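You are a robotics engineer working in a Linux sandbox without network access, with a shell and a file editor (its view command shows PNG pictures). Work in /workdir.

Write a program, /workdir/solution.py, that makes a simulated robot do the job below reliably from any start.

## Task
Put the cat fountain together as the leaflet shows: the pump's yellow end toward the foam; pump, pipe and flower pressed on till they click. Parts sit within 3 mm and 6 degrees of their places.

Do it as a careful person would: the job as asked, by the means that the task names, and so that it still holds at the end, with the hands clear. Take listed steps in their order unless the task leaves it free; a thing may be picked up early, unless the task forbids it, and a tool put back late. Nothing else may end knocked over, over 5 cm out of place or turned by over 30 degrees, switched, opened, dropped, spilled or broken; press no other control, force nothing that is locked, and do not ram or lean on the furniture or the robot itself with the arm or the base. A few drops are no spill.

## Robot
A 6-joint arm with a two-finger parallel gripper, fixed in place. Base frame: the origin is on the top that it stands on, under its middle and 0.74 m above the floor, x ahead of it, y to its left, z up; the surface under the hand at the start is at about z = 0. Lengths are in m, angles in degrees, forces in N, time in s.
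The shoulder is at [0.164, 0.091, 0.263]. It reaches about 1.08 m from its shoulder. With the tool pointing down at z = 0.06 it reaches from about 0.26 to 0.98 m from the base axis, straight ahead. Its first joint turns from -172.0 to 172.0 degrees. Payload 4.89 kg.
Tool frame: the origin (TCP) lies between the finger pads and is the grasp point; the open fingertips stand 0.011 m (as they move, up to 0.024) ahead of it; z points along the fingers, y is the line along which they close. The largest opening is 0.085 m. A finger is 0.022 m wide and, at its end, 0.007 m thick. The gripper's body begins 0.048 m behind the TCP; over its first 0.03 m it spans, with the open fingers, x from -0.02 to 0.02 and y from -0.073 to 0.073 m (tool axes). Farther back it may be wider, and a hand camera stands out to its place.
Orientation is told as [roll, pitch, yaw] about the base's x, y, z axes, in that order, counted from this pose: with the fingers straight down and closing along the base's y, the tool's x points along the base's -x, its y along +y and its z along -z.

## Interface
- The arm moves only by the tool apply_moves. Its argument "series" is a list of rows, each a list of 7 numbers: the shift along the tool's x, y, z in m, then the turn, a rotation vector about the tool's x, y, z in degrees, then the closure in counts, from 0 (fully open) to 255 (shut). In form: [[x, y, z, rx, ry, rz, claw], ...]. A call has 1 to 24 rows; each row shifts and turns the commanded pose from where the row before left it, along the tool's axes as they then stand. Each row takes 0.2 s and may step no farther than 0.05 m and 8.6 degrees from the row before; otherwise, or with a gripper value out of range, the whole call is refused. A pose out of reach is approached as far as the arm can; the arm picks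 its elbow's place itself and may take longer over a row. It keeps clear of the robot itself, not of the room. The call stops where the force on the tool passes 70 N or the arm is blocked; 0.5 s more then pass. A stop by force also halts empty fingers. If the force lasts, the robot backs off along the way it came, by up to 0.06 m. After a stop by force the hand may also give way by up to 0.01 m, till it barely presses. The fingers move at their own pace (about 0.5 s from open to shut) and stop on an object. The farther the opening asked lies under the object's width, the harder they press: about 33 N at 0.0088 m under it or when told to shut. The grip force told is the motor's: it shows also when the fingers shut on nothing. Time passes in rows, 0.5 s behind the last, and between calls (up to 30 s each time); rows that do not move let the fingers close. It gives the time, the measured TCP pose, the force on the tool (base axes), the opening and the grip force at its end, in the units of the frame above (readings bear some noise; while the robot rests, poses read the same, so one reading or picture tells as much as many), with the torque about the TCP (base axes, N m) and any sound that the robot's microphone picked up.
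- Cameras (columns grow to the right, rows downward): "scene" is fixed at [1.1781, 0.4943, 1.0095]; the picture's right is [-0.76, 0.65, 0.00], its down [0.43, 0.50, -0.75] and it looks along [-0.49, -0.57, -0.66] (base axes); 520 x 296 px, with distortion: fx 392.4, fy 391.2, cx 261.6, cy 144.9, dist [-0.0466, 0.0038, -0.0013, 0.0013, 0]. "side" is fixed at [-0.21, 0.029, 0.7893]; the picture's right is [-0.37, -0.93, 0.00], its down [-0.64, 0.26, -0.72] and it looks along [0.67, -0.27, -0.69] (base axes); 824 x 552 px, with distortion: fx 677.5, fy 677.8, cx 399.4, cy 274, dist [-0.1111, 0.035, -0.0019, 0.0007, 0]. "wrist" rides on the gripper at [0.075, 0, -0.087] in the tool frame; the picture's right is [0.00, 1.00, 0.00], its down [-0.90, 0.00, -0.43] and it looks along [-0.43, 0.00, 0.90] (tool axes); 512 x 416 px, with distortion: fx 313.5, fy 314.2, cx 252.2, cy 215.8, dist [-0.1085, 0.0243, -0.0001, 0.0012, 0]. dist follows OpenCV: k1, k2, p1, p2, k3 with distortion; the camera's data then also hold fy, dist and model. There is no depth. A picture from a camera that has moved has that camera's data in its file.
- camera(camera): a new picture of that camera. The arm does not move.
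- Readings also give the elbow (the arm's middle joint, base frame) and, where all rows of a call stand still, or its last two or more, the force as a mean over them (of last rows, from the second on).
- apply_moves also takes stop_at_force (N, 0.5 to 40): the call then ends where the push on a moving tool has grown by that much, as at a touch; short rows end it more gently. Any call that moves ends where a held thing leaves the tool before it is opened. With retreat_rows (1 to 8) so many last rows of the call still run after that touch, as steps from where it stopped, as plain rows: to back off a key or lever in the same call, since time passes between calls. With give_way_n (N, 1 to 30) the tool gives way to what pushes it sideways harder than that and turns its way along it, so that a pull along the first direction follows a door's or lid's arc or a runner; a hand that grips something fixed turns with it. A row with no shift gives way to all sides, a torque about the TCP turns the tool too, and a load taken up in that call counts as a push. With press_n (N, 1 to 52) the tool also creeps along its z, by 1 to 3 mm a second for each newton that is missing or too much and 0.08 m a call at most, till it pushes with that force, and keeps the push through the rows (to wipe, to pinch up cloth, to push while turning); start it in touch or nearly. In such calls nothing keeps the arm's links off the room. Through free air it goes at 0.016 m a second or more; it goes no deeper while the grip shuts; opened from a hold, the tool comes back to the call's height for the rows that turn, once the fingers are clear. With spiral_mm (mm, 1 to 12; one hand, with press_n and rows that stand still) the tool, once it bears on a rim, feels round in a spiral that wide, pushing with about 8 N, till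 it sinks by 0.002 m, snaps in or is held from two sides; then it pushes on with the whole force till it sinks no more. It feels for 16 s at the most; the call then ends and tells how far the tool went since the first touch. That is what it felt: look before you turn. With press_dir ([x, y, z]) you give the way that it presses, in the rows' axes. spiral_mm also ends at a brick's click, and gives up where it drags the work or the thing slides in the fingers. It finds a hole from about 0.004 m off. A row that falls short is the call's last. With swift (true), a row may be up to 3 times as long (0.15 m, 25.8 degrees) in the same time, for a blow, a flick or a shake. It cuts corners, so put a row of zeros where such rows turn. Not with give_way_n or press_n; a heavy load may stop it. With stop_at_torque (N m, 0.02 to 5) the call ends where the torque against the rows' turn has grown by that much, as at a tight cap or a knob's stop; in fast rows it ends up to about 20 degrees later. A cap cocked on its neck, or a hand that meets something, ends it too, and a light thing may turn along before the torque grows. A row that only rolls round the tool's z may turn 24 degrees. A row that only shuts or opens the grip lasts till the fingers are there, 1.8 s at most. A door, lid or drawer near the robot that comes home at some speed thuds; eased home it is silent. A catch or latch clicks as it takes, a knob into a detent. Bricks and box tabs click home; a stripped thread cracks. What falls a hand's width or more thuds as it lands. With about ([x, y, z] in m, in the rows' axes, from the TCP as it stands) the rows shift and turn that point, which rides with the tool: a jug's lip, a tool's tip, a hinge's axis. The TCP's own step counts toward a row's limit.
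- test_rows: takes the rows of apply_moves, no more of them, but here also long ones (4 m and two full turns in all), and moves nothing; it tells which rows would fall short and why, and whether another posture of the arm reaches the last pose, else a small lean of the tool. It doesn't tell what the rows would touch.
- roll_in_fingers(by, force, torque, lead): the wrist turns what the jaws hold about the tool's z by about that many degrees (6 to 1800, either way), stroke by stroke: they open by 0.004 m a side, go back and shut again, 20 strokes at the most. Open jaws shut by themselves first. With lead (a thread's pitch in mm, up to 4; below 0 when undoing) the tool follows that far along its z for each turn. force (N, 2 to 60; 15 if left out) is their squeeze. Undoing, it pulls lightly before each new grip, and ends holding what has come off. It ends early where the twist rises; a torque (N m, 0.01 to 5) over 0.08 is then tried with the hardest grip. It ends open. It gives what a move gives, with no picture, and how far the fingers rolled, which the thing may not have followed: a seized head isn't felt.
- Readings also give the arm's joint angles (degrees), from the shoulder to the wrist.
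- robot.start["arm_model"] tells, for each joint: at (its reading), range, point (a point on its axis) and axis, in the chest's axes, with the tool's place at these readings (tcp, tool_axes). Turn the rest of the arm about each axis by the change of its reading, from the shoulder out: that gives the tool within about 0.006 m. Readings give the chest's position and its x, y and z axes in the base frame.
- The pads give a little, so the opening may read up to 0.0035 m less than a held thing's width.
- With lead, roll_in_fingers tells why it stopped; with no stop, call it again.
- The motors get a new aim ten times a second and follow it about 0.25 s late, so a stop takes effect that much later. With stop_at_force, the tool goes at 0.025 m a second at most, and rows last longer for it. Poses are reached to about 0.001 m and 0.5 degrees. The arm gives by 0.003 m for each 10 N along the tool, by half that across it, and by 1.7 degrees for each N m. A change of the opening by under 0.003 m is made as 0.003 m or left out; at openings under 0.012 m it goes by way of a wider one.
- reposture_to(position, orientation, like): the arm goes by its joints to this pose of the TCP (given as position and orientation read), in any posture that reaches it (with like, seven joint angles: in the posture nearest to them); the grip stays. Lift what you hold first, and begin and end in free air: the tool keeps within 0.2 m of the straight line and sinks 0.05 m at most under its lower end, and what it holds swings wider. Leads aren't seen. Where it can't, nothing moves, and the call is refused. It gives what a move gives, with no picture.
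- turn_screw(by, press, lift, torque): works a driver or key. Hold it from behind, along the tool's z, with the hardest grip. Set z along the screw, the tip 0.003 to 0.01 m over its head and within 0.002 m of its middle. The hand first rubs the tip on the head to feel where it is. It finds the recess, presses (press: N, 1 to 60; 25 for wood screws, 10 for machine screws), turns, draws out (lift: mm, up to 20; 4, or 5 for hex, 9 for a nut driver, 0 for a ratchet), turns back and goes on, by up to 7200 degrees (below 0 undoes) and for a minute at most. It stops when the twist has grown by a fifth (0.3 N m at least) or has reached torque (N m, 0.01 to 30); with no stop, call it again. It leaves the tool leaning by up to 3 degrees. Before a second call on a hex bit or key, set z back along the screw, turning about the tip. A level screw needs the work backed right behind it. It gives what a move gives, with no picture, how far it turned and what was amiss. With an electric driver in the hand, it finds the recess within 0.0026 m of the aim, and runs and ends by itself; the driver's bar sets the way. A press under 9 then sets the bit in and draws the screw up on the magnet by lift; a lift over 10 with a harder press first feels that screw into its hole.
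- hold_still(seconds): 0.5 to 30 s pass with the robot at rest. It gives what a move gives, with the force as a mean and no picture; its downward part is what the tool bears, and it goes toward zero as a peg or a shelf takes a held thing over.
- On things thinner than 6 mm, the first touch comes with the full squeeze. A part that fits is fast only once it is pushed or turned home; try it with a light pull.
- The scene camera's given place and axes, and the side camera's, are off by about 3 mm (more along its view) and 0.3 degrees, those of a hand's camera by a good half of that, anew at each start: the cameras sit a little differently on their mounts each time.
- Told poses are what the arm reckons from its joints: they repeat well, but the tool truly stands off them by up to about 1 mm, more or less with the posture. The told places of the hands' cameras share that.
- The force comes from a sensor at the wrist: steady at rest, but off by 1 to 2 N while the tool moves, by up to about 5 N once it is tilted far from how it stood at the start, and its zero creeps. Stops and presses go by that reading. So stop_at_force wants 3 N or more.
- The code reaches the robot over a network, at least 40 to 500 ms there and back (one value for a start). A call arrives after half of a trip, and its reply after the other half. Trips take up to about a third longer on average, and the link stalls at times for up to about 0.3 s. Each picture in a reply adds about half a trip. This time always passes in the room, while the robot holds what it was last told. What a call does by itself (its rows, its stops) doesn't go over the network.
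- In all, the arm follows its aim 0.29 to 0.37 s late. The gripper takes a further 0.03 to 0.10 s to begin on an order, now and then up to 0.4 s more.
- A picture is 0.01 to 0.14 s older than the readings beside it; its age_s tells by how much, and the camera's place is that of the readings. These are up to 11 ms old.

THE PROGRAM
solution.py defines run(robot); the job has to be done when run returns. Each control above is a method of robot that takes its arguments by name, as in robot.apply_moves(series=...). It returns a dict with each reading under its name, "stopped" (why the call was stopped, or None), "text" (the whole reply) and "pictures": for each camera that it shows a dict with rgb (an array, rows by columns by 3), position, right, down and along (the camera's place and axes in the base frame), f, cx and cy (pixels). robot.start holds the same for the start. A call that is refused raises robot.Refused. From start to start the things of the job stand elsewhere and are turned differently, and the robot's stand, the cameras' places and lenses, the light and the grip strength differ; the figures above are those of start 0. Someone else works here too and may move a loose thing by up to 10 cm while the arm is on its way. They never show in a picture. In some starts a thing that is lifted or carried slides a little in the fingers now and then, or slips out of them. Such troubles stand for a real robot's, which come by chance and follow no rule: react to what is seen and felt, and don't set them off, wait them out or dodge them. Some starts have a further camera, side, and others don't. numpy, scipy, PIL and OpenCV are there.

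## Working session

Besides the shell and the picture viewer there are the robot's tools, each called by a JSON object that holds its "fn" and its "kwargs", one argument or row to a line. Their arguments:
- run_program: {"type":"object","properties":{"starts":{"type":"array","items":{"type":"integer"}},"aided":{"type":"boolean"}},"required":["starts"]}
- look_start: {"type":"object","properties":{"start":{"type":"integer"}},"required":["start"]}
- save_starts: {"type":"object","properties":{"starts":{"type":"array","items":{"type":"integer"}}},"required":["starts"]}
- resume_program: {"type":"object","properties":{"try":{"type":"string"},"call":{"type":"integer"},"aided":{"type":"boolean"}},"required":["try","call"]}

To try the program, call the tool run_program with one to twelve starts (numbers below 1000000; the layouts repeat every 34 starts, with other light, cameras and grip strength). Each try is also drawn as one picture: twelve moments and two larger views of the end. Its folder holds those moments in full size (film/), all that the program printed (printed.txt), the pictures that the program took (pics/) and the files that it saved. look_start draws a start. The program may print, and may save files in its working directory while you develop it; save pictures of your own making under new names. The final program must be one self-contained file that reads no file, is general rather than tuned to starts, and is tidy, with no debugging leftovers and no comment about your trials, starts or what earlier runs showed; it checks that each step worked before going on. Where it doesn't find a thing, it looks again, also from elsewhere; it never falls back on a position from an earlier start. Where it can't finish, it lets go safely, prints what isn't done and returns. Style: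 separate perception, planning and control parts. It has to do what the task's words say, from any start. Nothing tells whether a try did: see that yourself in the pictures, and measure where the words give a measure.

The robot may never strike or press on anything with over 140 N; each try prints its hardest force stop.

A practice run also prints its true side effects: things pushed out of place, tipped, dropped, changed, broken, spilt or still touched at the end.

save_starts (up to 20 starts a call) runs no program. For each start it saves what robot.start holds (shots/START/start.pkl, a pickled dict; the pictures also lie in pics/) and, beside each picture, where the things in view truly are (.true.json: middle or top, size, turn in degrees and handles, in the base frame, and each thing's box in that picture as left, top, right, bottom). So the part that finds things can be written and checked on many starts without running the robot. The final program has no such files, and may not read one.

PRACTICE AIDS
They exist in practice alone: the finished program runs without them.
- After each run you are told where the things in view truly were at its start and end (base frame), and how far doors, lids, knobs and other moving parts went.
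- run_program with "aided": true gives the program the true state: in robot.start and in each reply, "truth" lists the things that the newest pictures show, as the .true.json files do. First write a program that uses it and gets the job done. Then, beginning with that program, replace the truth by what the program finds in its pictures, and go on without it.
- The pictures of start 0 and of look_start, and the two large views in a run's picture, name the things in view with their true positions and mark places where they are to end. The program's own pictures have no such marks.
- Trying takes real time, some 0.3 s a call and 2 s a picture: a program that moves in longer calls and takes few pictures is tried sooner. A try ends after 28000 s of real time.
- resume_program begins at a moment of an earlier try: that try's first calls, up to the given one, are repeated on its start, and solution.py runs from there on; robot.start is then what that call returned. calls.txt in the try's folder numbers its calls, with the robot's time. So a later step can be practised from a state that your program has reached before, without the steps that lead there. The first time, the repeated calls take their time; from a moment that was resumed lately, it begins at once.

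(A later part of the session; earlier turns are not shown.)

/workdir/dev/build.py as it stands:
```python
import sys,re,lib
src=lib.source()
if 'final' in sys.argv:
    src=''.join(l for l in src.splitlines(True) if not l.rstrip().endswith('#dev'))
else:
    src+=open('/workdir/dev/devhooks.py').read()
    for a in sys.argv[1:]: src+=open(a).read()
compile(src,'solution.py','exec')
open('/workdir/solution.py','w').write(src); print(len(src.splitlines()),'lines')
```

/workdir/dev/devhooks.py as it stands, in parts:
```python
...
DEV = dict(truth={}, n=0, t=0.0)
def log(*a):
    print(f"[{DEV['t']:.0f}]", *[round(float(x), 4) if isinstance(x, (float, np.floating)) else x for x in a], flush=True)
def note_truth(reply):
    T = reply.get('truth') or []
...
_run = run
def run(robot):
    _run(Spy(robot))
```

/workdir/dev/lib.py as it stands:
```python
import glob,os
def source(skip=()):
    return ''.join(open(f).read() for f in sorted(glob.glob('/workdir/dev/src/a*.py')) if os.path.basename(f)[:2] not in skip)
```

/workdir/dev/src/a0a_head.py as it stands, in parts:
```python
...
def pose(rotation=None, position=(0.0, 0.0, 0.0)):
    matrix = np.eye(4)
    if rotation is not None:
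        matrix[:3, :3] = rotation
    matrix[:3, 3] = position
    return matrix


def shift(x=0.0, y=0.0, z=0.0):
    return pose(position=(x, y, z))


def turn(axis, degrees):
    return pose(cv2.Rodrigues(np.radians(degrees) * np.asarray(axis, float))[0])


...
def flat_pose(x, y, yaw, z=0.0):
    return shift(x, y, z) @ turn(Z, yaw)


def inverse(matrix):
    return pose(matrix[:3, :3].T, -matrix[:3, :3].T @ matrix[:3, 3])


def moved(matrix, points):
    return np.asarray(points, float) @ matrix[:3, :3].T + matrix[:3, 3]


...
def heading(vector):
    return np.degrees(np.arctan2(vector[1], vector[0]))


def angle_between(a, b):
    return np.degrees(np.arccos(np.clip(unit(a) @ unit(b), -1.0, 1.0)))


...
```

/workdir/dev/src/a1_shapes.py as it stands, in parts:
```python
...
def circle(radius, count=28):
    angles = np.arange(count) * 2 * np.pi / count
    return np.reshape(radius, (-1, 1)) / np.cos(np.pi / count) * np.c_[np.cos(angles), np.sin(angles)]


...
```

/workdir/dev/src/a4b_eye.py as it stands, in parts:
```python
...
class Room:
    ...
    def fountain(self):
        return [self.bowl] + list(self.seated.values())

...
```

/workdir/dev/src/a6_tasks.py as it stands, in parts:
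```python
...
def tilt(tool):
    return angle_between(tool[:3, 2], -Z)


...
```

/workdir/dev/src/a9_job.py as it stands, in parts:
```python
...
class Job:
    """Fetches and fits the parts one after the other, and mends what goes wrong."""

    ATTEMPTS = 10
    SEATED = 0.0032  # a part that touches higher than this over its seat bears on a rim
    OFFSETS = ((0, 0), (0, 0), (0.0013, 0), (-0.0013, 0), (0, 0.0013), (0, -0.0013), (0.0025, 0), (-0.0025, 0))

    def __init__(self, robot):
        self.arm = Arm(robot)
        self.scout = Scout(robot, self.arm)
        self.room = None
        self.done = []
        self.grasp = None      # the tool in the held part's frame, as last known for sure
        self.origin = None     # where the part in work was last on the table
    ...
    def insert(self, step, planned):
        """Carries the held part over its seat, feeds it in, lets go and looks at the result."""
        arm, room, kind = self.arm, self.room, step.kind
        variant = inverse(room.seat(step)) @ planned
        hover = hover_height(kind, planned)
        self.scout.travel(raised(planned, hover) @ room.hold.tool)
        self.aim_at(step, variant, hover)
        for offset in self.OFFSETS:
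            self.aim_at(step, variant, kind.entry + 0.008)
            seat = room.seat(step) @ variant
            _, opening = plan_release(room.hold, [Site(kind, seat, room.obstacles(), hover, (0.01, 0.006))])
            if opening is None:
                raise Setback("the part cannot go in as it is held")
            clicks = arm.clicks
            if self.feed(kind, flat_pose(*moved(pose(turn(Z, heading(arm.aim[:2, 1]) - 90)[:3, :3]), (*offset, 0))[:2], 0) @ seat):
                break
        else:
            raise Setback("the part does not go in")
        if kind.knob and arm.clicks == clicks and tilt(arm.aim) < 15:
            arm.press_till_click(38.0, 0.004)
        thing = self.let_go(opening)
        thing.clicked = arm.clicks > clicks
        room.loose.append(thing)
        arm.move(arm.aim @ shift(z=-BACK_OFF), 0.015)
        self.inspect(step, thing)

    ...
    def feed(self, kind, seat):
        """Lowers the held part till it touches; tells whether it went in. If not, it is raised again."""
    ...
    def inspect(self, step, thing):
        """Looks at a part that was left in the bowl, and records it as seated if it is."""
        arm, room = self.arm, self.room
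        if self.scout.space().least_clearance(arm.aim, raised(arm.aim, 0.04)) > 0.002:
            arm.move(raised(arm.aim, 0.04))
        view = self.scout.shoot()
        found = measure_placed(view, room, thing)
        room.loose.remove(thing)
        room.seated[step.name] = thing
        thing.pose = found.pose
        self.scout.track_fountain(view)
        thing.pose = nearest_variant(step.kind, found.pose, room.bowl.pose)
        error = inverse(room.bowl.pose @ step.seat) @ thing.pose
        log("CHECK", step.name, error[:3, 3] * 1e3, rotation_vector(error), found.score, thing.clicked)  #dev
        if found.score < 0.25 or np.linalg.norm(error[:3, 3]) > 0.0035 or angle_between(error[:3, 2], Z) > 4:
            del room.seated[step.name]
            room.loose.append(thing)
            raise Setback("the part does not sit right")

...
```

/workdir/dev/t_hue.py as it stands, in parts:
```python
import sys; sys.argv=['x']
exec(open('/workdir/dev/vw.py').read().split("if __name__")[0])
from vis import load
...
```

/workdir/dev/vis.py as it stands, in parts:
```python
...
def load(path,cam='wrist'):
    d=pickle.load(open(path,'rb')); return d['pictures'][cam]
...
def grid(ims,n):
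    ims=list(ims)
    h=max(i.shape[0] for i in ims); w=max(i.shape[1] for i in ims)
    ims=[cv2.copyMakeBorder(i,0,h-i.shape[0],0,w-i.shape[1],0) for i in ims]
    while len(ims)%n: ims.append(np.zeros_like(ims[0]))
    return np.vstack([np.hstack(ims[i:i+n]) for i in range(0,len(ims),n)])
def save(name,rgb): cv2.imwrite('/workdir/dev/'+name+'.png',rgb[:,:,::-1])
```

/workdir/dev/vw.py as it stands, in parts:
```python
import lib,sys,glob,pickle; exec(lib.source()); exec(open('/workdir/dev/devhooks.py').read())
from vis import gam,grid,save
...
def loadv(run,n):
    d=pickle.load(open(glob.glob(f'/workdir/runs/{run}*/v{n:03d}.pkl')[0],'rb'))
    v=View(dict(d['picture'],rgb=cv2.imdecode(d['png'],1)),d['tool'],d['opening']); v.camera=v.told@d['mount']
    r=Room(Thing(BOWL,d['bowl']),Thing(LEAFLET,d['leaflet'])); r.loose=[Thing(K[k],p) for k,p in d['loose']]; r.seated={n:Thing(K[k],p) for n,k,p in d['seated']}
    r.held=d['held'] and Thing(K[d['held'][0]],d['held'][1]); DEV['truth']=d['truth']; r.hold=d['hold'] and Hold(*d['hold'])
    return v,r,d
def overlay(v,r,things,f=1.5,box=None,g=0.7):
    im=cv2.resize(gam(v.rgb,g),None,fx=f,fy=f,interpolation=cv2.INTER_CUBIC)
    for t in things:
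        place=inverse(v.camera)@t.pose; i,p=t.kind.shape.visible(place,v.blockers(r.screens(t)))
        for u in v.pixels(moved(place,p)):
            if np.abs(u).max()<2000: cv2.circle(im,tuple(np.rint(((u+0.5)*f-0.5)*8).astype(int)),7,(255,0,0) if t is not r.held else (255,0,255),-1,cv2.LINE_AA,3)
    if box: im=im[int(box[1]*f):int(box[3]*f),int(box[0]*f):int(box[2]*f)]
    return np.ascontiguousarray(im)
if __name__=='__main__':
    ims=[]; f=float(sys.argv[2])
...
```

```bash
cd /workdir/dev; python3 - <<'E'
def sub(p,a,b):
    s=open(p).read(); assert a in s,(p,a); open(p,'w').write(s.replace(a,b))
sub('src/a9_job.py','self.feed(kind, flat_pose(*moved(pose(turn(Z, heading(arm.aim[:2, 1]) - 90)[:3, :3]), (*offset, 0))[:2], 0) @ seat)','self.feed(kind, seat @ shift(*offset))')
sub('src/a9_job.py','OFFSETS = ((0, 0), (0, 0), (0.0013, 0), (-0.0013, 0), (0, 0.0013), (0, -0.0013), (0.0025, 0), (-0.0025, 0))','OFFSETS = np.vstack([np.zeros((2, 2)), circle(0.001, 4), circle(0.002, 4)])')
sub('src/a9_job.py','''        if found.score < 0.25 or np.linalg.norm(error[:3, 3]) > 0.0035 or angle_between(error[:3, 2], Z) > 4:
''','''        askew = np.linalg.norm(error[:3, 3]) > 0.0035 or angle_between(error[:3, 2], Z) > 4
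        if (found.score < 0.25 or askew) and not thing.clicked:
''')
E
python3 build.py; cat > brief.sh <<'E'
#!/bin/bash
# brief.sh NNN : the notable lines of a run
for d in "$@"; do f=$(ls -d /workdir/runs/$d*); echo "== $(basename $f)"; sed -e 's/np.float64//g' $f/printed.txt | grep -E '^[^[]|CHECK|slid|snap|mount|landmarks|left the tool|thud|top ' | cut -c1-170; done
E
chmod +x brief.sh
```

```text
1816 lines
```

{"fn": "run_program", "kwargs": {
  "starts": [37,38,39,40],
  "aided": true
}}

```text
start 37: the program ran to its end; ended at 412 s after 241 calls; force stops 0; side effects: none; picture: runs/009_start37/film.png
truly, at the start (base frame, m): fountain bowl middle [0.519, -0.172, 0.035], turned -86.0 degrees; foam strainer middle [0.937, -0.117, 0.014], turned 71.0 degrees; filter holder middle [0.277, -0.268, 0.015], turned 171.0 degrees; carbon filter middle [0.378, -0.43, 0.008], turned 172.0 degrees; carbon filter middle [0.549, -0.396, 0.008], turned 116.0 degrees; drinking dish middle [0.722, -0.39, 0.017], turned 86.0 degrees; fountain pump middle [0.834, -0.217, 0.02], turned -132.0 degrees; riser pipe middle [0.291, -0.082, 0.011], turned 55.0 degrees; flower spout middle [0.229, -0.48, 0.014], turned -79.0 degrees
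truly, at the end (base frame, m): fountain bowl middle [0.52, -0.172, 0.035], turned -86.0 degrees; foam strainer middle [0.523, -0.211, 0.02], turned 94.0 degrees; filter holder middle [0.277, -0.268, 0.015], turned 171.0 degrees; carbon filter middle [0.378, -0.43, 0.008], turned 172.0 degrees; carbon filter middle [0.549, -0.396, 0.008], turned 116.0 degrees; drinking dish middle [0.722, -0.39, 0.017], turned 86.0 degrees; fountain pump middle [0.52, -0.172, 0.026], turned -86.0 degrees; riser pipe middle [0.291, -0.082, 0.011], turned 55.0 degrees; flower spout middle [0.229, -0.48, 0.014], turned -79.0 degrees; leaflet middle [0.514, -0.624, 0.133], turned 178.0 degrees
.03] 0.3997
[346] held foam slid [-4.68  0.   -0.14] [  0.07 -10.01  -0.62] 0.7976
[349] view 65 check_hold<aim_at
[349] held foam firm [-0.12  0.   -0.08] [-0.01 -0.07  0.03] 0.2619
[349] held foam slid [-1.69  0.   -9.83] [0.03 8.39 0.07] 0.7547
[349] fountain [-0.43  0.57  0.14 -0.29] 0.733 436 -0.1,-0.2,0
foam: the arm stopped on its way (None)
[351] view 66 check_hold<recover
[351] held foam firm [ 0.1  -0.    0.06] [-0.01  0.04  0.04] 0.3252
[351] held foam slid [2.9  0.   2.83] [-0.14  0.2   0.89] 0.7791
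[353]    > stopped in row 6: the held thing left the tool; the commanded pose is now the measured one
then: the arm stopped on its way (stopped in row 6: the held thing left the tool; the commanded pose is now the measured one)
[353] view 67 check_hold<recover
[353] held foam firm [-0.34 -0.   -0.21] [ 0.   -0.11 -0.01] 0.2158
then: the part has left the fingers
[356] view 68 look_at<search
[356] spot [('pipe', 0.35, '0.2,0.5,-0')]
[356] missing ['foam']
[360] view 69 look_at<search
[360] spot [('pipe', 0.27, '0.9,-1.7,1')]
[360] missing ['foam']
[367] view 70 look_at<search
[367] spot [('pipe', 0.34, '1.2,-1.3,-1'), ('foam', 0.58, '-382.8,152.3,86'), ('foam', 0.49, '-382.6,104.2,87')]
[367] missing []
foam: there is no way to take the part there
[373] view 71 look_at<search
[373] spot []
[373] missing ['foam']
[376] view 72 look_at<search
[376] spot []
[376] missing ['foam']
[379] view 73 look_at<search
[379] spot []
[379] missing ['foam']
[383] view 74 look_at<search
[383] spot [('foam', 0.55, '-374.4,182.7,87'), ('foam', 0.53, '-374.3,168.7,87'), ('foam', 0.52, '-374.3,152.7,87'), ('foam', 0.47, '-374.0,104.6,87')]
[383] missing []
foam: there is no way to take the part there
[388] view 75 look_at<search
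[388] spot []
[388] missing ['foam']
[391] view 76 look_at<search
[391] spot []
[391] missing ['foam']
[394] view 77 look_at<search
[394] spot []
[394] missing ['foam']
[398] view 78 look_at<search
[398] spot [('foam', 0.55, '-374.5,180.8,87'), ('foam', 0.53, '-374.5,160.7,87'), ('foam', 0.52, '-374.4,146.6,87')]
[398] missing []
foam: there is no way to take the part there
[403] view 79 look_at<search
[403] spot []
[403] missing ['foam']
[406] view 80 look_at<search
[406] spot []
[406] missing ['foam']
[409] view 81 look_at<search
[409] spot [('foam', 0.47, '237.7,-434.8,-71')]
[409] missing []
foam: there is no way to take the part there
Stopped: gave up on the foam
Not done: foam, pipe, filter holder, first filter, second filter, dish, flower

start 38: the program ran to its end; ended at 528 s after 341 calls; force stops 0; side effects: none; picture: runs/009_start38/film.png
truly, at the start (base frame, m): fountain bowl middle [0.532, -0.185, 0.035], turned -4.0 degrees; foam strainer middle [0.723, -0.192, 0.014], turned -13.0 degrees; filter holder middle [0.304, -0.272, 0.015], turned -76.0 degrees; carbon filter middle [0.452, -0.514, 0.008], turned 82.0 degrees; carbon filter middle [0.271, -0.457, 0.008], turned -114.0 degrees; drinking dish middle [0.632, -0.385, 0.017], turned 7.0 degrees; fountain pump middle [0.935, -0.352, 0.02], turned -112.0 degrees; riser pipe middle [0.16, -0.265, 0.011], turned -105.0 degrees; flower spout middle [0.161, -0.529, 0.014], turned 104.0 degrees; long oak board middle [-0.02, -0.42, 0.008], turned 179.0 degrees
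truly, at the end (base frame, m): fountain bowl middle [0.532, -0.185, 0.035], turned -4.0 degrees; foam strainer middle [0.571, -0.188, 0.02], turned -4.0 degrees; filter holder middle [0.533, -0.185, 0.063], turned -4.0 degrees; carbon filter middle [0.478, -0.181, 0.06], turned -4.0 degrees; carbon filter middle [0.588, -0.188, 0.06], turned -4.0 degrees; drinking dish middle [0.532, -0.185, 0.081], turned -4.0 degrees; fountain pump middle [0.532, -0.185, 0.026], turned -4.0 degrees; riser pipe middle [0.532, -0.185, 0.076], turned 148.0 degrees; flower spout middle [0.171, -0.531, 0.014], turned 105.0 degrees; long oak board middle [-0.02, -0.42, 0.008], turned 179.0 degrees; leaflet middle [0.529, -0.668, 0.133], turned 180.0 degrees
confirm<take
[406] lying flower 0.6958 -1.2,-1.0,-1 0.5632
[412] gripped 0.054 0.0475
flower: the fingers did not close on the part
[414] PLAN flower True 0.0168 0.0313 0.0
[416] view 74 confirm<take
[416] lying flower 0.7099 -0.5,-0.4,-1 0.6864
[418] view 75 confirm<take
[418] lying flower 0.6967 -0.6,-0.8,-1 0.4846
[424] gripped 0.054 0.0475
flower: the fingers did not close on the part
[427] PLAN flower True 0.0167 0.0619 0.0
[429] view 76 confirm<take
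[429] lying flower 0.7223 -0.9,-0.5,-0 1.735
[431] view 77 confirm<take
[431] lying flower 0.6991 -1.1,-0.9,-1 0.5639
[437] gripped 0.054 0.0475
flower: the fingers did not close on the part
[439] PLAN flower True 0.0168 0.1024 0.0
[441] view 78 confirm<take
[441] lying flower 0.7169 -0.6,0.4,-1 0.6748
[444] view 79 confirm<take
[444] lying flower 0.694 -0.5,-0.2,-1 0.6542
[449] gripped 0.054 0.0475
flower: the fingers did not close on the part
[452] PLAN flower True 0.0169 0.1501 0.0
[454] view 80 confirm<take
[454] lying flower 0.7155 -0.1,0.2,-0 1.4186
[456] view 81 confirm<take
[456] lying flower 0.7001 -0.3,-0.6,-0 0.7779
[462] gripped 0.054 0.0475
flower: the fingers did not close on the part
[464] PLAN flower True 0.0168 0.1963 0.0
[466] view 82 confirm<take
[466] lying flower 0.7286 -0.7,-0.2,-0 1.664
[468] view 83 confirm<take
[468] lying flower 0.704 -0.7,-0.7,-0 0.5447
[474] gripped 0.054 0.0475
flower: the fingers did not close on the part
[476] PLAN flower True 0.0169 0.242 0.0
[478] view 84 confirm<take
[478] lying flower 0.7224 -0.9,-0.5,-0 0.8736
[481] view 85 confirm<take
[481] lying flower 0.7054 -0.8,-0.9,-0 0.4273
[486] gripped 0.054 0.0475
flower: the fingers did not close on the part
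[489] PLAN flower True 0.0167 0.287 0.0
[491] view 86 confirm<take
[491] lying flower 0.7145 -1.0,0.4,-0 0.867
[493] view 87 confirm<take
[493] lying flower 0.7176 -1.0,0.0,-0 0.3431
[499] gripped 0.054 0.0475
flower: the fingers did not close on the part
[501] PLAN flower True 0.017 0.3296 0.0
[503] view 88 confirm<take
[503] lying flower 0.7277 -0.2,0.4,0 1.8154
[505] view 89 confirm<take
[505] lying flower 0.71 -0.4,-0.1,0 0.4936
[511] gripped 0.054 0.0475
flower: the fingers did not close on the part
[514] PLAN flower True 0.0169 0.3741 0.0
[515] view 90 confirm<take
[515] lying flower 0.7256 -1.1,0.2,0 1.3195
[518] view 91 confirm<take
[518] lying flower 0.7124 -1.2,-0.6,0 0.7802
[523] gripped 0.054 0.0475
flower: the fingers did not close on the part
Stopped: gave up on the flower
Not done: flower

start 39: the program ran to its end; ended at 517 s after 271 calls; force stops 0; side effects: none; picture: runs/009_start39/film.png
truly, at the start (base frame, m): fountain bowl middle [0.147, 0.562, 0.035], turned 28.0 degrees; foam strainer middle [0.343, 0.911, 0.014], turned -75.0 degrees; filter holder middle [0.299, 0.224, 0.015], turned -75.0 degrees; carbon filter middle [0.467, 0.352, 0.008], turned 11.0 degrees; carbon filter middle [0.478, 0.164, 0.008], turned 71.0 degrees; drinking dish middle [0.406, 0.648, 0.017], turned 120.0 degrees; fountain pump middle [0.264, 0.846, 0.02], turned 56.0 degrees; riser pipe middle [0.127, 0.231, 0.011], turned 74.0 degrees; flower spout middle [0.375, 0.059, 0.014], turned -155.0 degrees
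truly, at the end (base frame, m): fountain bowl middle [0.146, 0.562, 0.035], turned 28.0 degrees; foam strainer middle [0.18, 0.581, 0.02], turned -152.0 degrees; filter holder middle [0.146, 0.562, 0.063], turned 29.0 degrees; carbon filter middle [0.195, 0.589, 0.06], turned 29.0 degrees; carbon filter middle [0.098, 0.536, 0.06], turned -151.0 degrees; drinking dish middle [0.147, 0.563, 0.081], turned -152.0 degrees; fountain pump middle [0.146, 0.562, 0.026], turned 28.0 degrees; riser pipe middle [0.146, 0.562, 0.076], turned 96.0 degrees; flower spout middle [0.375, 0.068, 0.014], turned -154.0 degrees; long oak board middle [0.42, -0.07, 0.008], turned -91.0 degrees
iew 55 confirm<take
[374] lying flower 0.654 0.1,0.0,0 0.4002
[381] gripped 0.0539 0.0475
flower: the fingers did not close on the part
[384] PLAN flower True 0.0209 0.0066 0.0
[387] view 56 confirm<take
[387] lying flower 0.6844 0.2,0.3,0 1.261
[389] view 57 confirm<take
[389] lying flower 0.664 -0.1,0.3,0 0.3962
[396] gripped 0.0539 0.0475
flower: the fingers did not close on the part
[399] PLAN flower True 0.0206 0.0221 0.0
[401] view 58 confirm<take
[401] lying flower 0.661 0.3,0.6,0 1.2742
[404] view 59 confirm<take
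[404] lying flower 0.6738 0.0,0.8,1 0.3642
[410] gripped 0.0539 0.0475
flower: the fingers did not close on the part
[414] PLAN flower True 0.0205 0.0478 0.0
[416] view 60 confirm<take
[416] lying flower 0.6894 0.4,-0.2,-1 1.1166
[418] view 61 confirm<take
[418] lying flower 0.6735 -0.2,0.3,-0 0.7096
[425] gripped 0.0539 0.0475
flower: the fingers did not close on the part
[428] PLAN flower True 0.0202 0.0731 0.0
[430] view 62 confirm<take
[430] lying flower 0.685 0.1,0.4,-0 1.1826
[432] view 63 confirm<take
[432] lying flower 0.6724 -0.2,0.7,-0 0.3775
[439] gripped 0.0539 0.0475
flower: the fingers did not close on the part
[442] PLAN flower True 0.0202 0.1064 0.0
[444] view 64 confirm<take
[444] lying flower 0.6811 -0.1,0.6,-0 0.9221
[447] view 65 confirm<take
[447] lying flower 0.6704 -0.1,0.7,-0 0.1578
[454] gripped 0.0539 0.0475
flower: the fingers did not close on the part
[457] PLAN flower True 0.02 0.1345 0.0
[459] view 66 confirm<take
[459] lying flower 0.6973 -0.1,-0.1,-0 0.1769
[462] view 67 confirm<take
[462] lying flower 0.6773 -0.5,0.0,-0 0.4657
[468] gripped 0.0539 0.0475
flower: the fingers did not close on the part
[472] PLAN flower True 0.0199 0.1642 0.0
[474] view 68 confirm<take
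[474] lying flower 0.6959 -0.2,0.2,-0 0.3706
[476] view 69 confirm<take
[476] lying flower 0.665 -0.2,0.1,-0 0.1549
[483] gripped 0.0539 0.0475
flower: the fingers did not close on the part
[486] PLAN flower True 0.0198 0.1949 0.0
[488] view 70 confirm<take
[488] lying flower 0.6922 0.2,-0.1,-0 0.499
[491] view 71 confirm<take
[491] lying flower 0.6804 -0.2,0.2,-0 0.5564
[497] gripped 0.0539 0.0475
flower: the fingers did not close on the part
[500] PLAN flower True 0.0198 0.225 0.0
[502] view 72 confirm<take
[502] lying flower 0.6965 -0.1,-0.3,-0 1.5482
[505] view 73 confirm<take
[505] lying flower 0.6753 -0.2,-0.1,-0 0.245
[512] gripped 0.0539 0.0475
flower: the fingers did not close on the part
Stopped: gave up on the flower
Not done: flower

start 40: the program ran to its end; ended at 414 s after 266 calls; force stops 0; side effects: none; picture: runs/009_start40/film.png
truly, at the start (base frame, m): fountain bowl middle [0.65, -0.112, 0.035], turned 87.0 degrees; foam strainer middle [0.79, -0.171, 0.014], turned 46.0 degrees; filter holder middle [0.265, -0.244, 0.015], turned 177.0 degrees; carbon filter middle [0.495, -0.234, 0.008], turned -180.0 degrees; carbon filter middle [0.439, -0.399, 0.008], turned 45.0 degrees; drinking dish middle [0.88, -0.451, 0.017], turned 112.0 degrees; fountain pump middle [0.847, -0.283, 0.02], turned 154.0 degrees; riser pipe middle [0.477, -0.14, 0.011], turned -5.0 degrees; flower spout middle [0.1, -0.312, 0.014], turned -100.0 degrees; leaflet middle [0.54, -0.596, 0.133], turned -179.0 degrees
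truly, at the end (base frame, m): fountain bowl middle [0.646, -0.112, 0.035], turned 88.0 degrees; foam strainer middle [0.597, -0.293, 0.014], turned 1.0 degrees; filter holder middle [0.265, -0.244, 0.015], turned 177.0 degrees; carbon filter middle [0.495, -0.234, 0.008], turned -180.0 degrees; carbon filter middle [0.439, -0.399, 0.008], turned 45.0 degrees; drinking dish middle [0.88, -0.451, 0.017], turned 112.0 degrees; fountain pump middle [0.646, -0.112, 0.026], turned 88.0 degrees; riser pipe middle [0.477, -0.14, 0.011], turned -5.0 degrees; flower spout middle [0.1, -0.312, 0.014], turned -100.0 degrees; leaflet middle [0.54, -0.596, 0.133], turned -179.0 degrees
] view 73 check_hold<aim_at
[376] held foam firm [0.   0.   0.01] [-0.01 -0.01  0.04] 0.4426
[376] held foam slid [ 1.09  0.   -7.58] [ 0.14  9.26 -0.67] 0.7825
[376] fountain [ 3.18 -0.18  1.71  0.03] 0.3074 374 0.2,5.3,1
[378] view 74 check_hold<aim_at
[378] held foam firm [-0.06  0.   -0.06] [-0.    0.    0.01] 0.0987
[378] held foam slid [1.12 0.   1.01] [-0.14 -0.1   1.01] 0.853
[378] fountain [ 3.02  4.03 -0.47  0.03] 0.113 263 -3.4,8.1,0
[378] fountain [6.52 2.21 0.05 0.1 ] 0.1743 156 -41.3,36.0,-4
[378] fountain [ 5.54 -1.77 -2.99  0.06] 0.2009 161 -42.3,36.9,2
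[378] fountain [-3.99  1.42  0.18  0.02] 0.1019 176 -35.9,46.1,-79
foam: the bowl has been moved
[378] view 75 check_hold<recover
[378] held foam firm [0.29 0.   0.26] [ 0.02 -0.02 -0.05] 0.8388
[386] view 76 check_hold<put_down
[386] held foam firm [0.3  0.   0.27] [ 0.01 -0.02 -0.02] 0.5117
[386] held foam slid [-3.15 -0.    3.31] [  0.01 -11.51  -0.26] 0.8544
[389]    > stopped in row 7: the force on the tool changed by as much as was asked; 
[395] view 77 look_at<review_fountain
[395] fountain [ 2.25 -0.78 -0.78 -0.01] 0.2895 475 1.0,7.3,-0
[395] fountain [ 4.86  0.31  0.47 -0.19] 0.2939 460 0.2,6.1,-1
[395] fountain [ 2.89  0.21  0.48 -0.2 ] 0.2936 460 0.2,6.2,-1
[395] fountain [ 3.21  6.97  0.64 -0.06] 0.2254 458 -4.5,28.8,-0
[395] fountain [ 2.25 -0.78 -0.78 -0.01] 0.2895 475 1.0,7.3,-0
[395] fountain [ 4.86  0.31  0.47 -0.19] 0.2939 460 0.2,6.1,-1
[395] fountain [ 2.89  0.21  0.48 -0.2 ] 0.2936 460 0.2,6.2,-1
[395] fountain [ 3.21  6.97  0.64 -0.06] 0.2254 458 -4.5,28.8,-0
[402] view 78 look_at<review_fountain
[402] fountain [ 6.26  7.02 -2.54 -0.01] 0.2242 432 -6.1,11.2,-2
[402] fountain [1.89 0.97 0.35 0.01] 0.236 431 -0.6,7.2,-1
[402] fountain [1.89 0.97 0.35 0.01] 0.236 431 -0.6,7.2,-1
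[402] fountain [-1.51  0.24  1.06 -0.01] 0.2046 440 -0.1,21.8,0
[402] fountain [ 6.26  7.02 -2.54 -0.01] 0.2242 432 -6.1,11.2,-2
[402] fountain [1.89 0.97 0.35 0.01] 0.236 431 -0.6,7.2,-1
[402] fountain [1.89 0.97 0.35 0.01] 0.236 431 -0.6,7.2,-1
[402] fountain [-1.51  0.24  1.06 -0.01] 0.2046 440 -0.1,21.8,0
[408] view 79 look_at<review_fountain
[408] fountain [-7.69  2.54 -0.63  0.02] 0.3487 493 -2.3,-1.8,-0
foam: there is no way to take the part there
[410] view 80 look_at<search
[410] spot [('foam', 0.85, '0.3,-0.5,-0')]
[410] missing ['pipe']
foam: there is no way to take the part there
Stopped: gave up on the foam
Not done: foam, pipe, filter holder, first filter, second filter, dish, flower
```

```bash
cd /workdir/dev; python3 - <<'E'
def sub(p,a,b):
    s=open(p).read(); assert a in s,(p,a); open(p,'w').write(s.replace(a,b))
sub('devhooks.py','''    print(f"[{DEV['t']:.0f}]", *[round(float(x), 4) if isinstance(x, (float, np.floating)) else x for x in a], flush=True)
''','''    _print(f"[{DEV['t']:.0f}]", *[round(float(x), 2) if isinstance(x, (float, np.floating)) else x for x in a], flush=True, file=DEV.get('file'))
import builtins; _print = builtins.print
''')
sub('devhooks.py','''def run(robot):
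''','''def run(robot):
    global print
    DEV['file'] = open('log.txt', 'w')
    def print(*a): _print(*a); _print(*a, file=DEV['file'], flush=True)
''')
sub('vw.py',"glob.glob(f'/workdir/runs/{run}*/v{n:03d}.pkl')","glob.glob(f'/workdir/runs/{run.replace(\"_\",\"_start\")}{\"\" if \"_\" in run else \"*\"}/v{n:03d}.pkl')")
E
for d in ../runs/009*; do cp $d/printed.txt $d/log.txt; done
cat > show.sh <<'E'
#!/bin/bash
# show.sh 009_37
sed -e 's/np.float64//g' -e "s/stopped in row [0-9]*: the force on the tool changed by as much as was asked;.*/TOUCH/" /workdir/runs/${1/_/_start}/log.txt | awk '/\] view /{v=$3; next} {if(v){printf "v%s ",v; v=""} print}'
E
cat > brief.sh <<'E'
#!/bin/bash
for d in /workdir/runs/$1*; do echo "== $(basename $d)"; sed -e 's/np.float64//g' $d/log.txt | grep -E "${2:-^[^[]|CHECK|slid|snap|mount|landmarks|left the tool|thud|top }" | cut -c1-170; done
E
./show.sh 009_38 | head -120 | cut -c1-200
```

```text
[0] landmarks 0.5813 0.7899 -6.8,-6.0,-1
v1 [10] bowl [0.74, 0.53, 0.52, 0.38] 0.3,0.9,-1
v2 [16] bowl [0.42, 0.38, 0.3, 0.23] -1.0,-3.3,-0
v3 [22] bowl [0.78, 0.58, 0.57, 0.47] -1.2,-0.3,-1
[22] mount [0.41 0.94 0.53] [ 0.27  0.05 -0.08] [(0.6593235770484466), (0.5005666060385302)] -0.3,-0.0,-0
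v4 [25] spot [('foam', 0.61, '0.3,-0.4,-5'), ('holder', 0.62, '-1.7,0.6,0'), ('holder', 0.36, '27.4,-105.4,2'), ('dish', 0.58, '-1.5,0.6,0')]
[25] missing ['pump', 'pipe', 'filter', 'filter', 'flower']
v5 [35] spot [('filter', 0.79, '0.3,1.0,-0'), ('filter', 0.78, '0.8,0.0,0'), ('pipe', 0.42, '0.3,2.2,-1'), ('pipe', 0.33, '0.2,-0.8,-178'), ('pipe', 0.22, '94.8,66.2,123'), ('pipe', 0.21, '98.6,-76.3,
[35] missing ['pump']
v6 [47] spot [('foam', 0.79, '0.7,0.4,-2'), ('pump', 0.65, '0.3,-0.6,-2'), ('dish', 0.7, '-0.4,-0.1,0')]
[47] missing []
[47] PLAN pump True 0.6502 10.0053 10.0
v7 [57] lying pump 0.6443 0.1,-2.2,0 1.5678
v8 [60] lying pump 0.6138 0.7,-2.5,0 0.7177
[66] gripped 0.048 0.048
v9 [67] held pump firm [-0.49  0.17 -0.63] [-0.04 -0.14  0.09] 0.5021
[67] held pump slid [-1.29  0.55 -0.18] [0.79 1.24 1.02] 0.5367
v10 [72] held pump firm [-0.39 -0.51 -0.19] [ 0.01 -0.1  -0.01] 0.5391
[72] fountain [ 0.71  0.29  0.03 -0.18] 0.4297 520 0.4,0.2,-0
v11 [74] held pump firm [-0.5  -0.12 -0.33] [ 0.01 -0.11 -0.09] 0.3709
[74] fountain [-0.59  0.29 -0.05  0.07] 0.399 242 -0.2,0.6,-0
[78]    > TOUCH
[78] touch pump [-0.22  0.16  6.12] [ 0.11 -0.22  0.29] [ 0.7  1.9 -1.2] True
[79]    > TOUCH
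[79] touch pump [-0.1   0.53  0.82] [ 0.21 -0.12  0.01] [1.  1.7 1.3] True
[81] push [0.4 5.1 6.7] 0.1
[82] push [ 1.1  4.6 11.3] 0.2
[83] push [-0.2  5.4 17.1] 0.3
[85]    > heard: snap
[85] push [-1.7  8.3 21. ] 1.3
v12 [90] fountain [ 0.07 -0.27 -0.08  0.01] 0.4675 633 -0.1,0.3,-1
[90] CHECK pump [-0.01  0.47 -0.65] [ 0.3  -0.79 -0.58] 0.6321 True
[90] PLAN foam True 0.0195 0.0154 0.0
v13 [95] lying foam 0.7906 0.8,-1.2,-0 1.5797
v14 [97] lying foam 0.7911 1.3,-1.2,-0 0.5839
[102] gripped 0.0316 0.036
v15 [104] held foam firm [-0.02  0.   -0.01] [ 0.   -0.01 -0.  ] 0.0249
[104] held foam slid [ 2.   -0.    2.88] [ 0.01 -2.42 -0.04] 0.6872
v16 [107] held foam firm [-0.23 -0.01 -0.16] [ 0.01 -0.06 -0.02] 0.564
[107] fountain [ 0.58 -0.98  0.1   0.21] 0.606 446 0.4,-0.7,-0
v17 [110] held foam firm [-0.18 -0.09 -0.11] [ 0.02 -0.04 -0.02] 0.5865
[110] held foam slid [-1.14  0.06  1.21] [-0.06 -2.15 -0.01] 0.7321
[110] fountain [-0.33 -0.28  0.25 -0.08] 0.4343 262 0.0,-1.0,-0
[112]    > TOUCH
[112] touch foam [0.16 0.53 6.98] [-0.05 -0.13  0.22] [ 0.5 -0.2  0.4] True
v18 [115] held foam firm [-0.17 -0.05 -0.22] [ 0.02  0.12 -0.03] 0.4782
[115] held foam slid [-0.65 -0.1  -0.1 ] [0.14 2.78 0.13] 0.6783
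[115] fountain [-0.15 -0.2  -0.06  0.12] 0.4713 265 -0.1,-1.2,-0
[118]    > TOUCH
[118] touch foam [-0.26  0.19  7.82] [-0.1  -0.11  0.14] [ 0.3  0.2 -0.1] True
v19 [120] held foam firm [-0.62  0.04 -0.32] [-0.   -0.36 -0.01] 0.6572
[120] held foam slid [-1.    0.13  0.23] [-0.14 -1.06  0.08] 0.78
[120] fountain [0.18 0.18 0.08 0.  ] 0.4243 255 0.1,-1.0,-0
[123]    > TOUCH
[123] touch foam [-0.4   0.04  5.55] [-0.14  0.15 -0.03] [0.2 0.  0.3] True
v20 [126] held foam firm [-0.57 -0.   -0.53] [-0.   -0.06  0.03] 0.6976
[126] held foam slid [-0.6  -0.   -0.89] [0.04 0.58 0.08] 0.7727
[126] fountain [-0.04  0.01  0.21 -0.11] 0.4661 260 0.0,-1.0,0
[129]    > TOUCH
[129] touch foam [-0.78  0.3   3.72] [ 0.3  -0.13 -0.3 ] [0.1 0.3 0.3] True
v21 [131] held foam firm [-0.3  -0.   -0.16] [-0.01 -0.17  0.03] 0.2801
[131] held foam slid [-0.56 -0.   -2.73] [0.01 3.44 0.3 ] 0.7462
[131] fountain [ 0.07 -0.13 -0.2  -0.02] 0.4341 267 0.1,-1.1,-0
[134]    > TOUCH
[134] touch foam [-0.45  0.9   8.16] [0.12 0.03 0.09] [0.2 0.2 0.2] True
v22 [136] held foam firm [0.56 0.   0.47] [ 0.    0.09 -0.01] 0.6215
[136] fountain [ 0.01  0.27 -0.13  0.14] 0.421 239 0.1,-0.9,-0
[140]    > TOUCH
[140] touch foam [-0.    0.2   6.17] [ 0.12 -0.06  0.23] [ 0.2  0.2 -0.3] True
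v23 [142] held foam firm [-0.08 -0.   -0.07] [-0.   -0.01  0.01] 0.6494
[142] fountain [-0.12 -0.55 -0.01 -0.  ] 0.4197 262 -0.1,-1.4,-0
[145]    > TOUCH
[145] touch foam [ 0.25 -0.56  5.52] [-0.29 -0.06  0.13] [ 0.2 -0.1  0. ] True
v24 [147] held foam firm [-0. -0. -0.] [-0. -0.  0.] 0.0001
[147] held foam slid [-1.42 -0.   -4.48] [0.02 3.41 0.07] 0.7283
[147] fountain [ 0.13  0.46 -0.07  0.09] 0.4551 228 0.1,-1.0,-0
foam: the part cannot go in as it is held
v25 [147] held foam firm [ 0.03  0.   -0.03] [ 0.    0.05 -0.  ] 0.7165
v26 [153] held foam firm [0.09 0.   0.06] [-0.    0.03  0.01] 0.5625
[153] held foam slid [ 1.14  0.   -1.24] [-0.01  2.45 -0.11] 0.8134
[157]    > TOUCH
v27 [162] fountain [-0.44  0.54 -0.19 -0.15] 0.6493 525 -0.3,-0.4,-1
[162] PLAN foam True 0.018 0.0439 0.0
v28 [165] lying foam 0.8075 0.2,-1.1,-0 1.1604
v29 [167] lying foam 0.8313 0.9,-1.1,0 0.7703
[173] gripped 0.0316 0.036
v30 [174] held foam firm [-0.08 -0.   -0.01] [-0.02 -0.08  0.08] 0.832
v31 [178] held foam firm [-0.27 -0.   -0.2 ] [-0.02 -0.06  0.07] 0.6442
[178] held foam slid [ 0.08  0.   -4.38] [ 0.04  5.69 -0.11] 0.7132
[178] fountain [ 0.7  -0.31  0.05  0.22] 0.6086 432 0.4,-0.7,-0
v32 [180] held foam firm [-0.18 -0.   -0.16] [-0.02 -0.02  0.06] 0.6801
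[180] fountain [-0.35 -0.5   0.19  0.08] 0.4095 256 -0.0,-1.2,-0
[184]    > TOUCH
[184] touch foam [-0.53 -0.14 -1.32] [ 0.08 -0.08  0.13] [ 0.8  0.4 -0.9] True
v33 [188] fountain [-0.07  0.46 -0.33  0.25] 0.5521 456 -0.0,-0.8,-1
[188] CHECK foam [ 0.9   0.25 -1.49] [0.14 0.22 0.32] 0.5802 False
[188] PLAN pipe True 2.5467 54.9986 37.6
v34 [194] lying pipe 0.5679 -0.2,-0.4,0 2.6974
v35 [197] lying pipe 0.5317 -0.0,-0.8,0 0.4947
[202] gripped 0.018 0.018
v36 [204] held pipe firm [0.32 0.26 0.04] [-0.09  0.25  0.11] 0.4892
v37 [212] held pipe firm [-0.47  0.03 -0.43] [-0.05 -0.14  0.09] 0.5375
[212] fountain [ 0.24 -1.05  0.    0.21] 0.615 489 0.1,-1.8,-1
v38 [214] held pipe firm [-0.44  0.48 -0.39] [-0.13 -0.13  0.14] 0.416
[214] fountain [0.18 0.36 0.01 0.32] 0.5529 426 0.3,-1.5,-1
[217]    > TOUCH
[217] touch pipe [0.27 0.54 2.33] [0.27 0.07 0.04] [ 0.6 -1.6 -0.4] True
v39 [221] fountain [-0.15  0.19  0.15  0.02] 0.6152 746 0.2,-1.3,-0
[221] CHECK pipe [-0.38  0.77  2.58] [ 0.14 -0.15 -0.09] 0.5935 False
[229]    > TOUCH
[229] top -1.5708
[230] push [0.2 0.6 5.2] 0.1
[231] push [-0.3  0.8 10.6] 0.3
[233] push [ 0.3  1.3 14.6] 0.5
[234]    > heard: snap
[234] push [-1.2  0.7 17.9] 1.6
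v40 [239] fountain [ 0.02  0.57 -0.37 -0.21] 0.6069 576 0.2,-0.7,-1
[239] PLAN filter holder True 0.068 0.0703 0.0
v41 [246] lying holder 0.808 -1.1,-0.4,-0 2.5013
v42 [248] lying holder 0.8124 -1.1,-0.4,-0 0.0734
```

```bash
cd /workdir/dev; cat > crop.py <<'E'
import sys; A=sys.argv; sys.argv=['x']
exec(open('/workdir/dev/vw.py').read().split("if __name__")[0])
f=float(A[1]); box=tuple(map(int,A[2].split(','))); ims=[]
for a in A[3:]:
    run,n=a.split(':'); bare=n.endswith('b'); n=int(n.rstrip('b'))
    v,r,d=loadv(run,n); im=overlay(v,r,[] if bare else r.fountain()+r.loose+([r.held] if r.held else []),f,box)
    cv2.putText(im,f"{run} {n} {d['label']}"[:34],(5,18),0,.55,(255,255,0),2); ims.append(im)
save('a',grid(ims,max(1,int(1600/ims[0].shape[1]))))
E
python3 crop.py 2 156,110,356,350 009_38:14 009_38:15 009_38:17 009_38:30 009_38:32 008:16 008:18 009_40:73 009_38:10 009_38:11 009_38:12 009_38:33
```

```text
(no output)
```

View /workdir/dev/a.png

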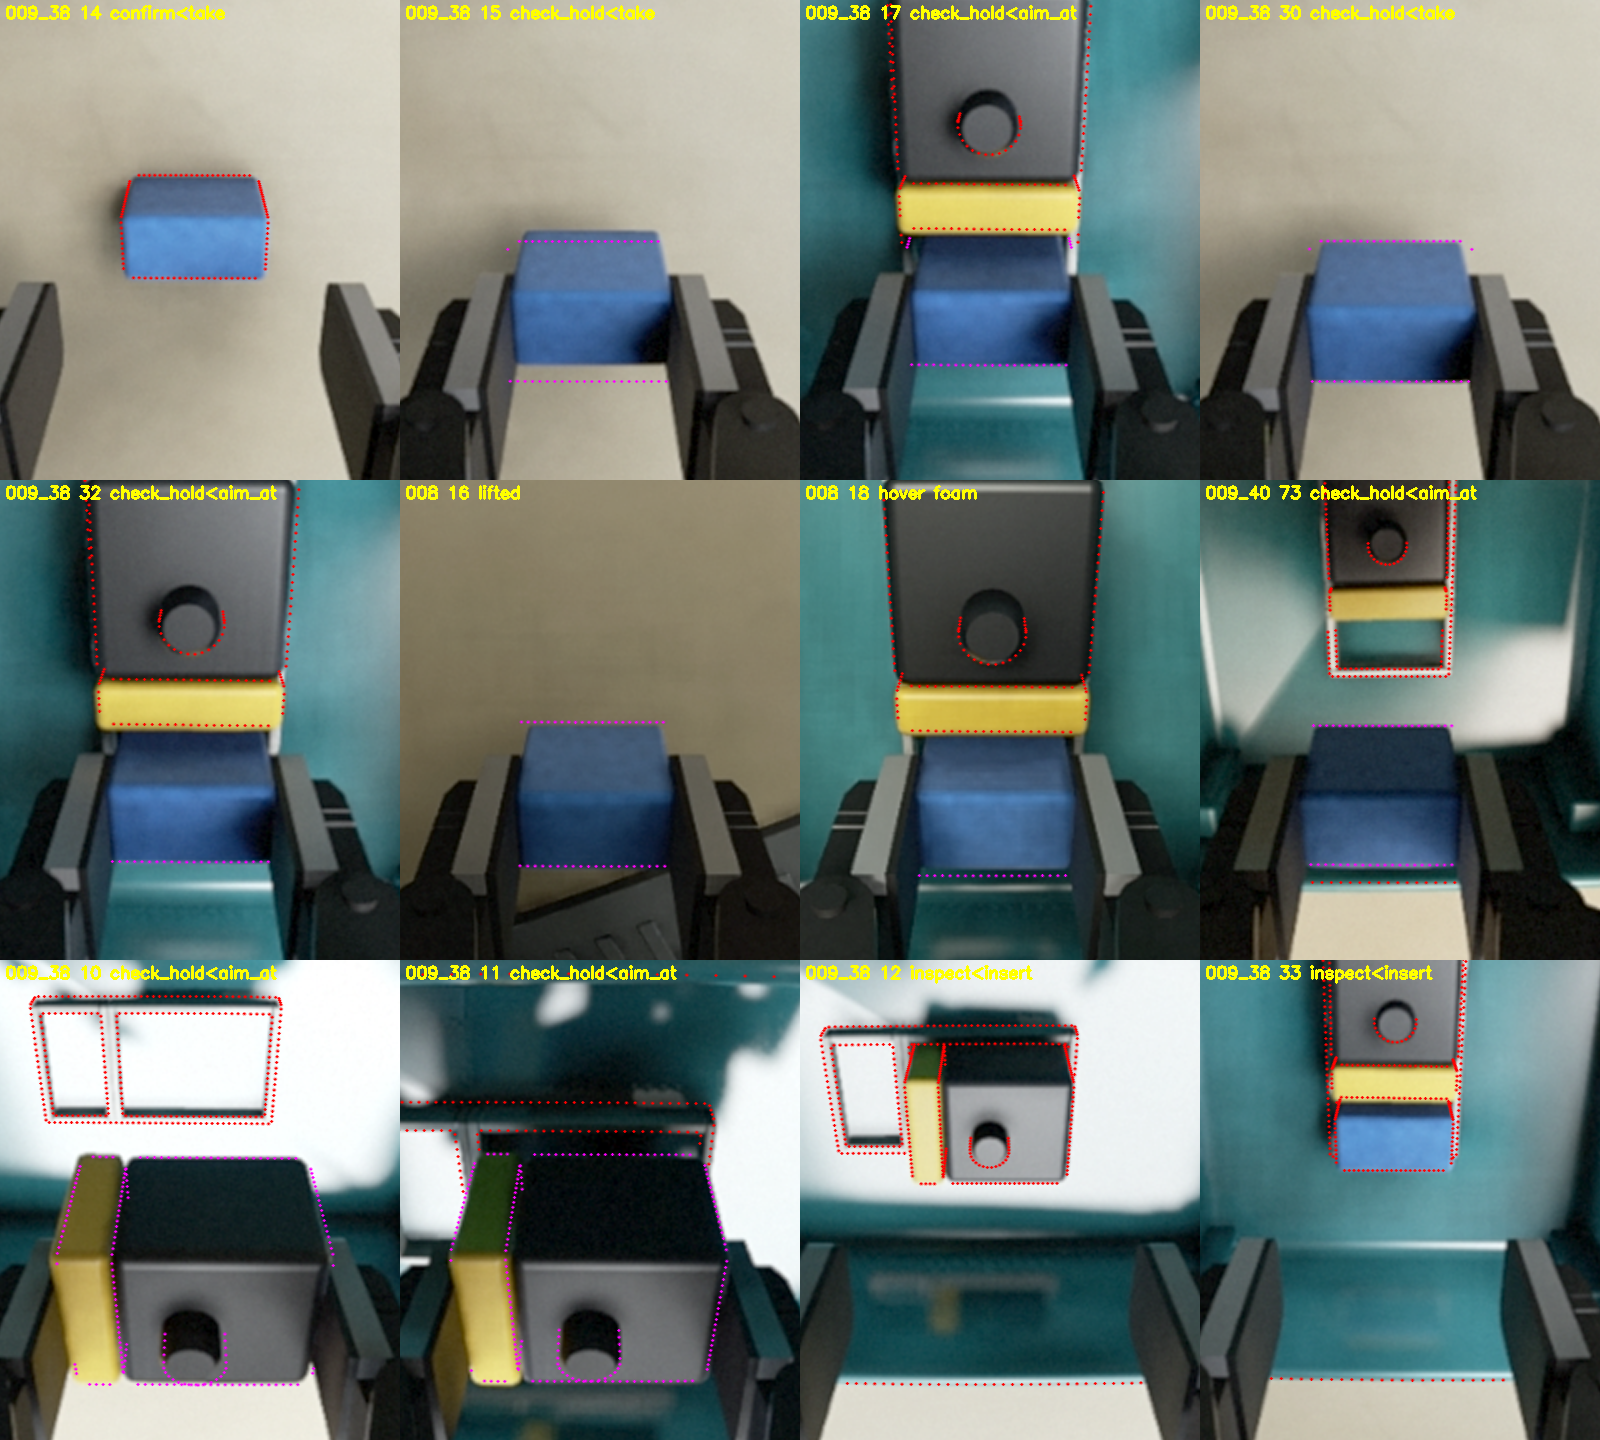

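```bash
cd /workdir/dev; cat > slides.py <<'E'
import sys,glob; A=sys.argv; sys.argv=['x']
exec(open('/workdir/dev/vw.py').read().split("if __name__")[0])
for run in sorted(glob.glob(f'/workdir/runs/{A[1]}*')):
    print(run); prev=None
    for f in sorted(glob.glob(run+'/v*.pkl')):
        d=pickle.load(open(f,'rb'))
        if not d['held']: prev=None; continue
        L=d['truth'].get(d['held'][0]); t=min(L[:2],key=lambda t:np.linalg.norm(np.array(t['centre'])-d['tool'][:3,3]))
        c=moved(inverse(d['tool']),t['centre'])*1e3
        if prev is None or np.abs(c-prev).max()>1.5 or abs(t['tilt']-pt)>2 and d['held'][0]!='pipe': print('  ',f[-7:-4],d['held'][0],d['label'][11:],c.round(1),'tilt',t['tilt'],round(tilt(d['tool'])),'' if prev is None else 'CHANGE')
        prev=c; pt=t['tilt']
print(t)
E
python3 slides.py 009
```

```text
/workdir/runs/009_start37
   014 pump take [ 0.6 -0.5 15.1] tilt 0 0 
   022 foam take [-0.3  0.5 21.3] tilt 0 0 
   024 foam aim_at [ 0.4  0.  22. ] tilt 7 7 CHANGE
   030 foam take [-0.6 -0.4 21.4] tilt 0 0 
   032 foam aim_at [-0.  -0.7 22.1] tilt 6 6 CHANGE
   038 foam take [-0.4 -0.4 22.7] tilt 0 0 
   040 foam aim_at [ 0.7  0.1 22.9] tilt 9 9 CHANGE
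   046 foam take [ 0.3 -0.4 22. ] tilt 0 0 
   048 foam aim_at [ 0.1  0.1 22.5] tilt 7 7 CHANGE
   054 foam take [ 0.6  0.3 21.1] tilt 0 0 
   056 foam aim_at [ 0.9 -0.3 21.2] tilt 4 5 CHANGE
   057 foam aim_at [ 1.2 -0.7 20. ] tilt 7 5 CHANGE
   060 foam aim_at [ 2.6 -0.3 17.3] tilt 13 5 CHANGE
   064 foam take [-2.5 -0.7 21.6] tilt 27 2 
   065 foam aim_at [-3.  -0.3 20.8] tilt 15 10 CHANGE
   066 foam recover [-2.6 -0.9 20.9] tilt 23 2 CHANGE
   067 foam recover [-8.9  0.7 78.8] tilt 0 2 CHANGE
/workdir/runs/009_start38
   009 pump take [ 2.2  1.7 14.8] tilt 0 10 
   010 pump aim_at [ 1.8 -0.9 15.8] tilt 0 10 CHANGE
   015 foam take [ 1.8  1.2 27.3] tilt 0 0 
   016 foam aim_at [ 1.1  1.  27. ] tilt 3 2 CHANGE
   018 foam aim_at [ 1.4  0.7 27.1] tilt 6 5 CHANGE
   020 foam aim_at [ 1.3  1.2 24.4] tilt 11 3 CHANGE
   021 foam aim_at [ 0.6  0.6 22.7] tilt 14 2 CHANGE
   022 foam aim_at [ 1.2  0.3 24.5] tilt 13 1 CHANGE
   023 foam aim_at [ 0.4  0.8 22.8] tilt 18 1 CHANGE
   024 foam aim_at [-1.3  1.2 20. ] tilt 16 1 CHANGE
   026 foam put_down [-1.1  1.3 20.1] tilt 13 5 CHANGE
   030 foam take [ 1.2  1.7 22.1] tilt 0 0 
   036 pipe take [ 2.5  0.2 27.8] tilt 93 55 
   043 holder take [ 0.7 -0.5 22.7] tilt 0 0 
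   050 filter take [28.1 -1.1 53.4] tilt 0 0 
   053 filter take [31.8 -1.1 21.4] tilt 0 0 
   062 filter take [30.9  0.3 21.2] tilt 0 0 
   068 dish take [ 2.4  1.3 20.2] tilt 0 0 
/workdir/runs/009_start39
   010 pump take [ 0.6  0.4 15.7] tilt 0 0 
   016 foam take [ 4.  -0.6 24.2] tilt 0 15 
   025 pipe take [ 0.6 -0.6 28.3] tilt 92 55 
   032 holder take [-0.5  0.1 22.5] tilt 0 0 
   033 holder aim_at [-0.2 -0.2 25.3] tilt 0 0 CHANGE
   038 filter take [30.6 -0.2 21.4] tilt 0 0 
   044 filter take [30.2  0.4 21.3] tilt 0 0 
   050 dish take [ 0.4 -0.2 19.8] tilt 0 0 
/workdir/runs/009_start40
   014 pump take [ 0.  -0.4 16.2] tilt 0 0 
   023 foam take [-0.1  0.2 22.3] tilt 0 0 
   025 foam aim_at [ 1.2 -0.2 22.4] tilt 4 5 CHANGE
   027 foam aim_at [ 0.9 -0.  20.3] tilt 8 5 CHANGE
   034 foam take [ 1.1 -0.1 22.1] tilt 0 0 
   035 foam aim_at [ 1.1 -0.4 23.8] tilt 0 0 CHANGE
   036 foam aim_at [ 0.9 -0.6 23.7] tilt 4 5 CHANGE
   041 foam aim_at [ 1.7 -0.4 19.9] tilt 14 5 CHANGE
   043 foam aim_at [ 2.  0. 17.] tilt 18 5 CHANGE
   047 foam take [ 4.1 -0.  21. ] tilt 29 1 
   048 foam aim_at [ 3.7  0.7 20.8] tilt 35 8 CHANGE
   050 foam aim_at [ 3.1  0.3 22.4] tilt 34 8 CHANGE
   054 foam take [-2.  -0.2 20.6] tilt 45 1 
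   057 foam aim_at [-0.2  0.1 20.6] tilt 35 1 CHANGE
   059 foam put_down [-0.3 -0.2 20.7] tilt 31 6 CHANGE
   063 foam take [ 0.  -0.2 23.3] tilt 0 0 
   065 foam aim_at [ 0.8  0.1 23. ] tilt 5 5 CHANGE
   066 foam aim_at [ 0.9 -0.5 21.1] tilt 8 5 CHANGE
   072 foam take [ 0.7  0.1 22.1] tilt 0 0 
   074 foam aim_at [ 0.3 -0.6 19.3] tilt 11 8 CHANGE
{'name': 'foam strainer', 'centre': [0.599, -0.293, 0.043], 'size': [0.018, 0.036, 0.028], 'yaw': 2.0, 'tilt': 12, 'foot_top_z': [0.028, 0.059]}
```

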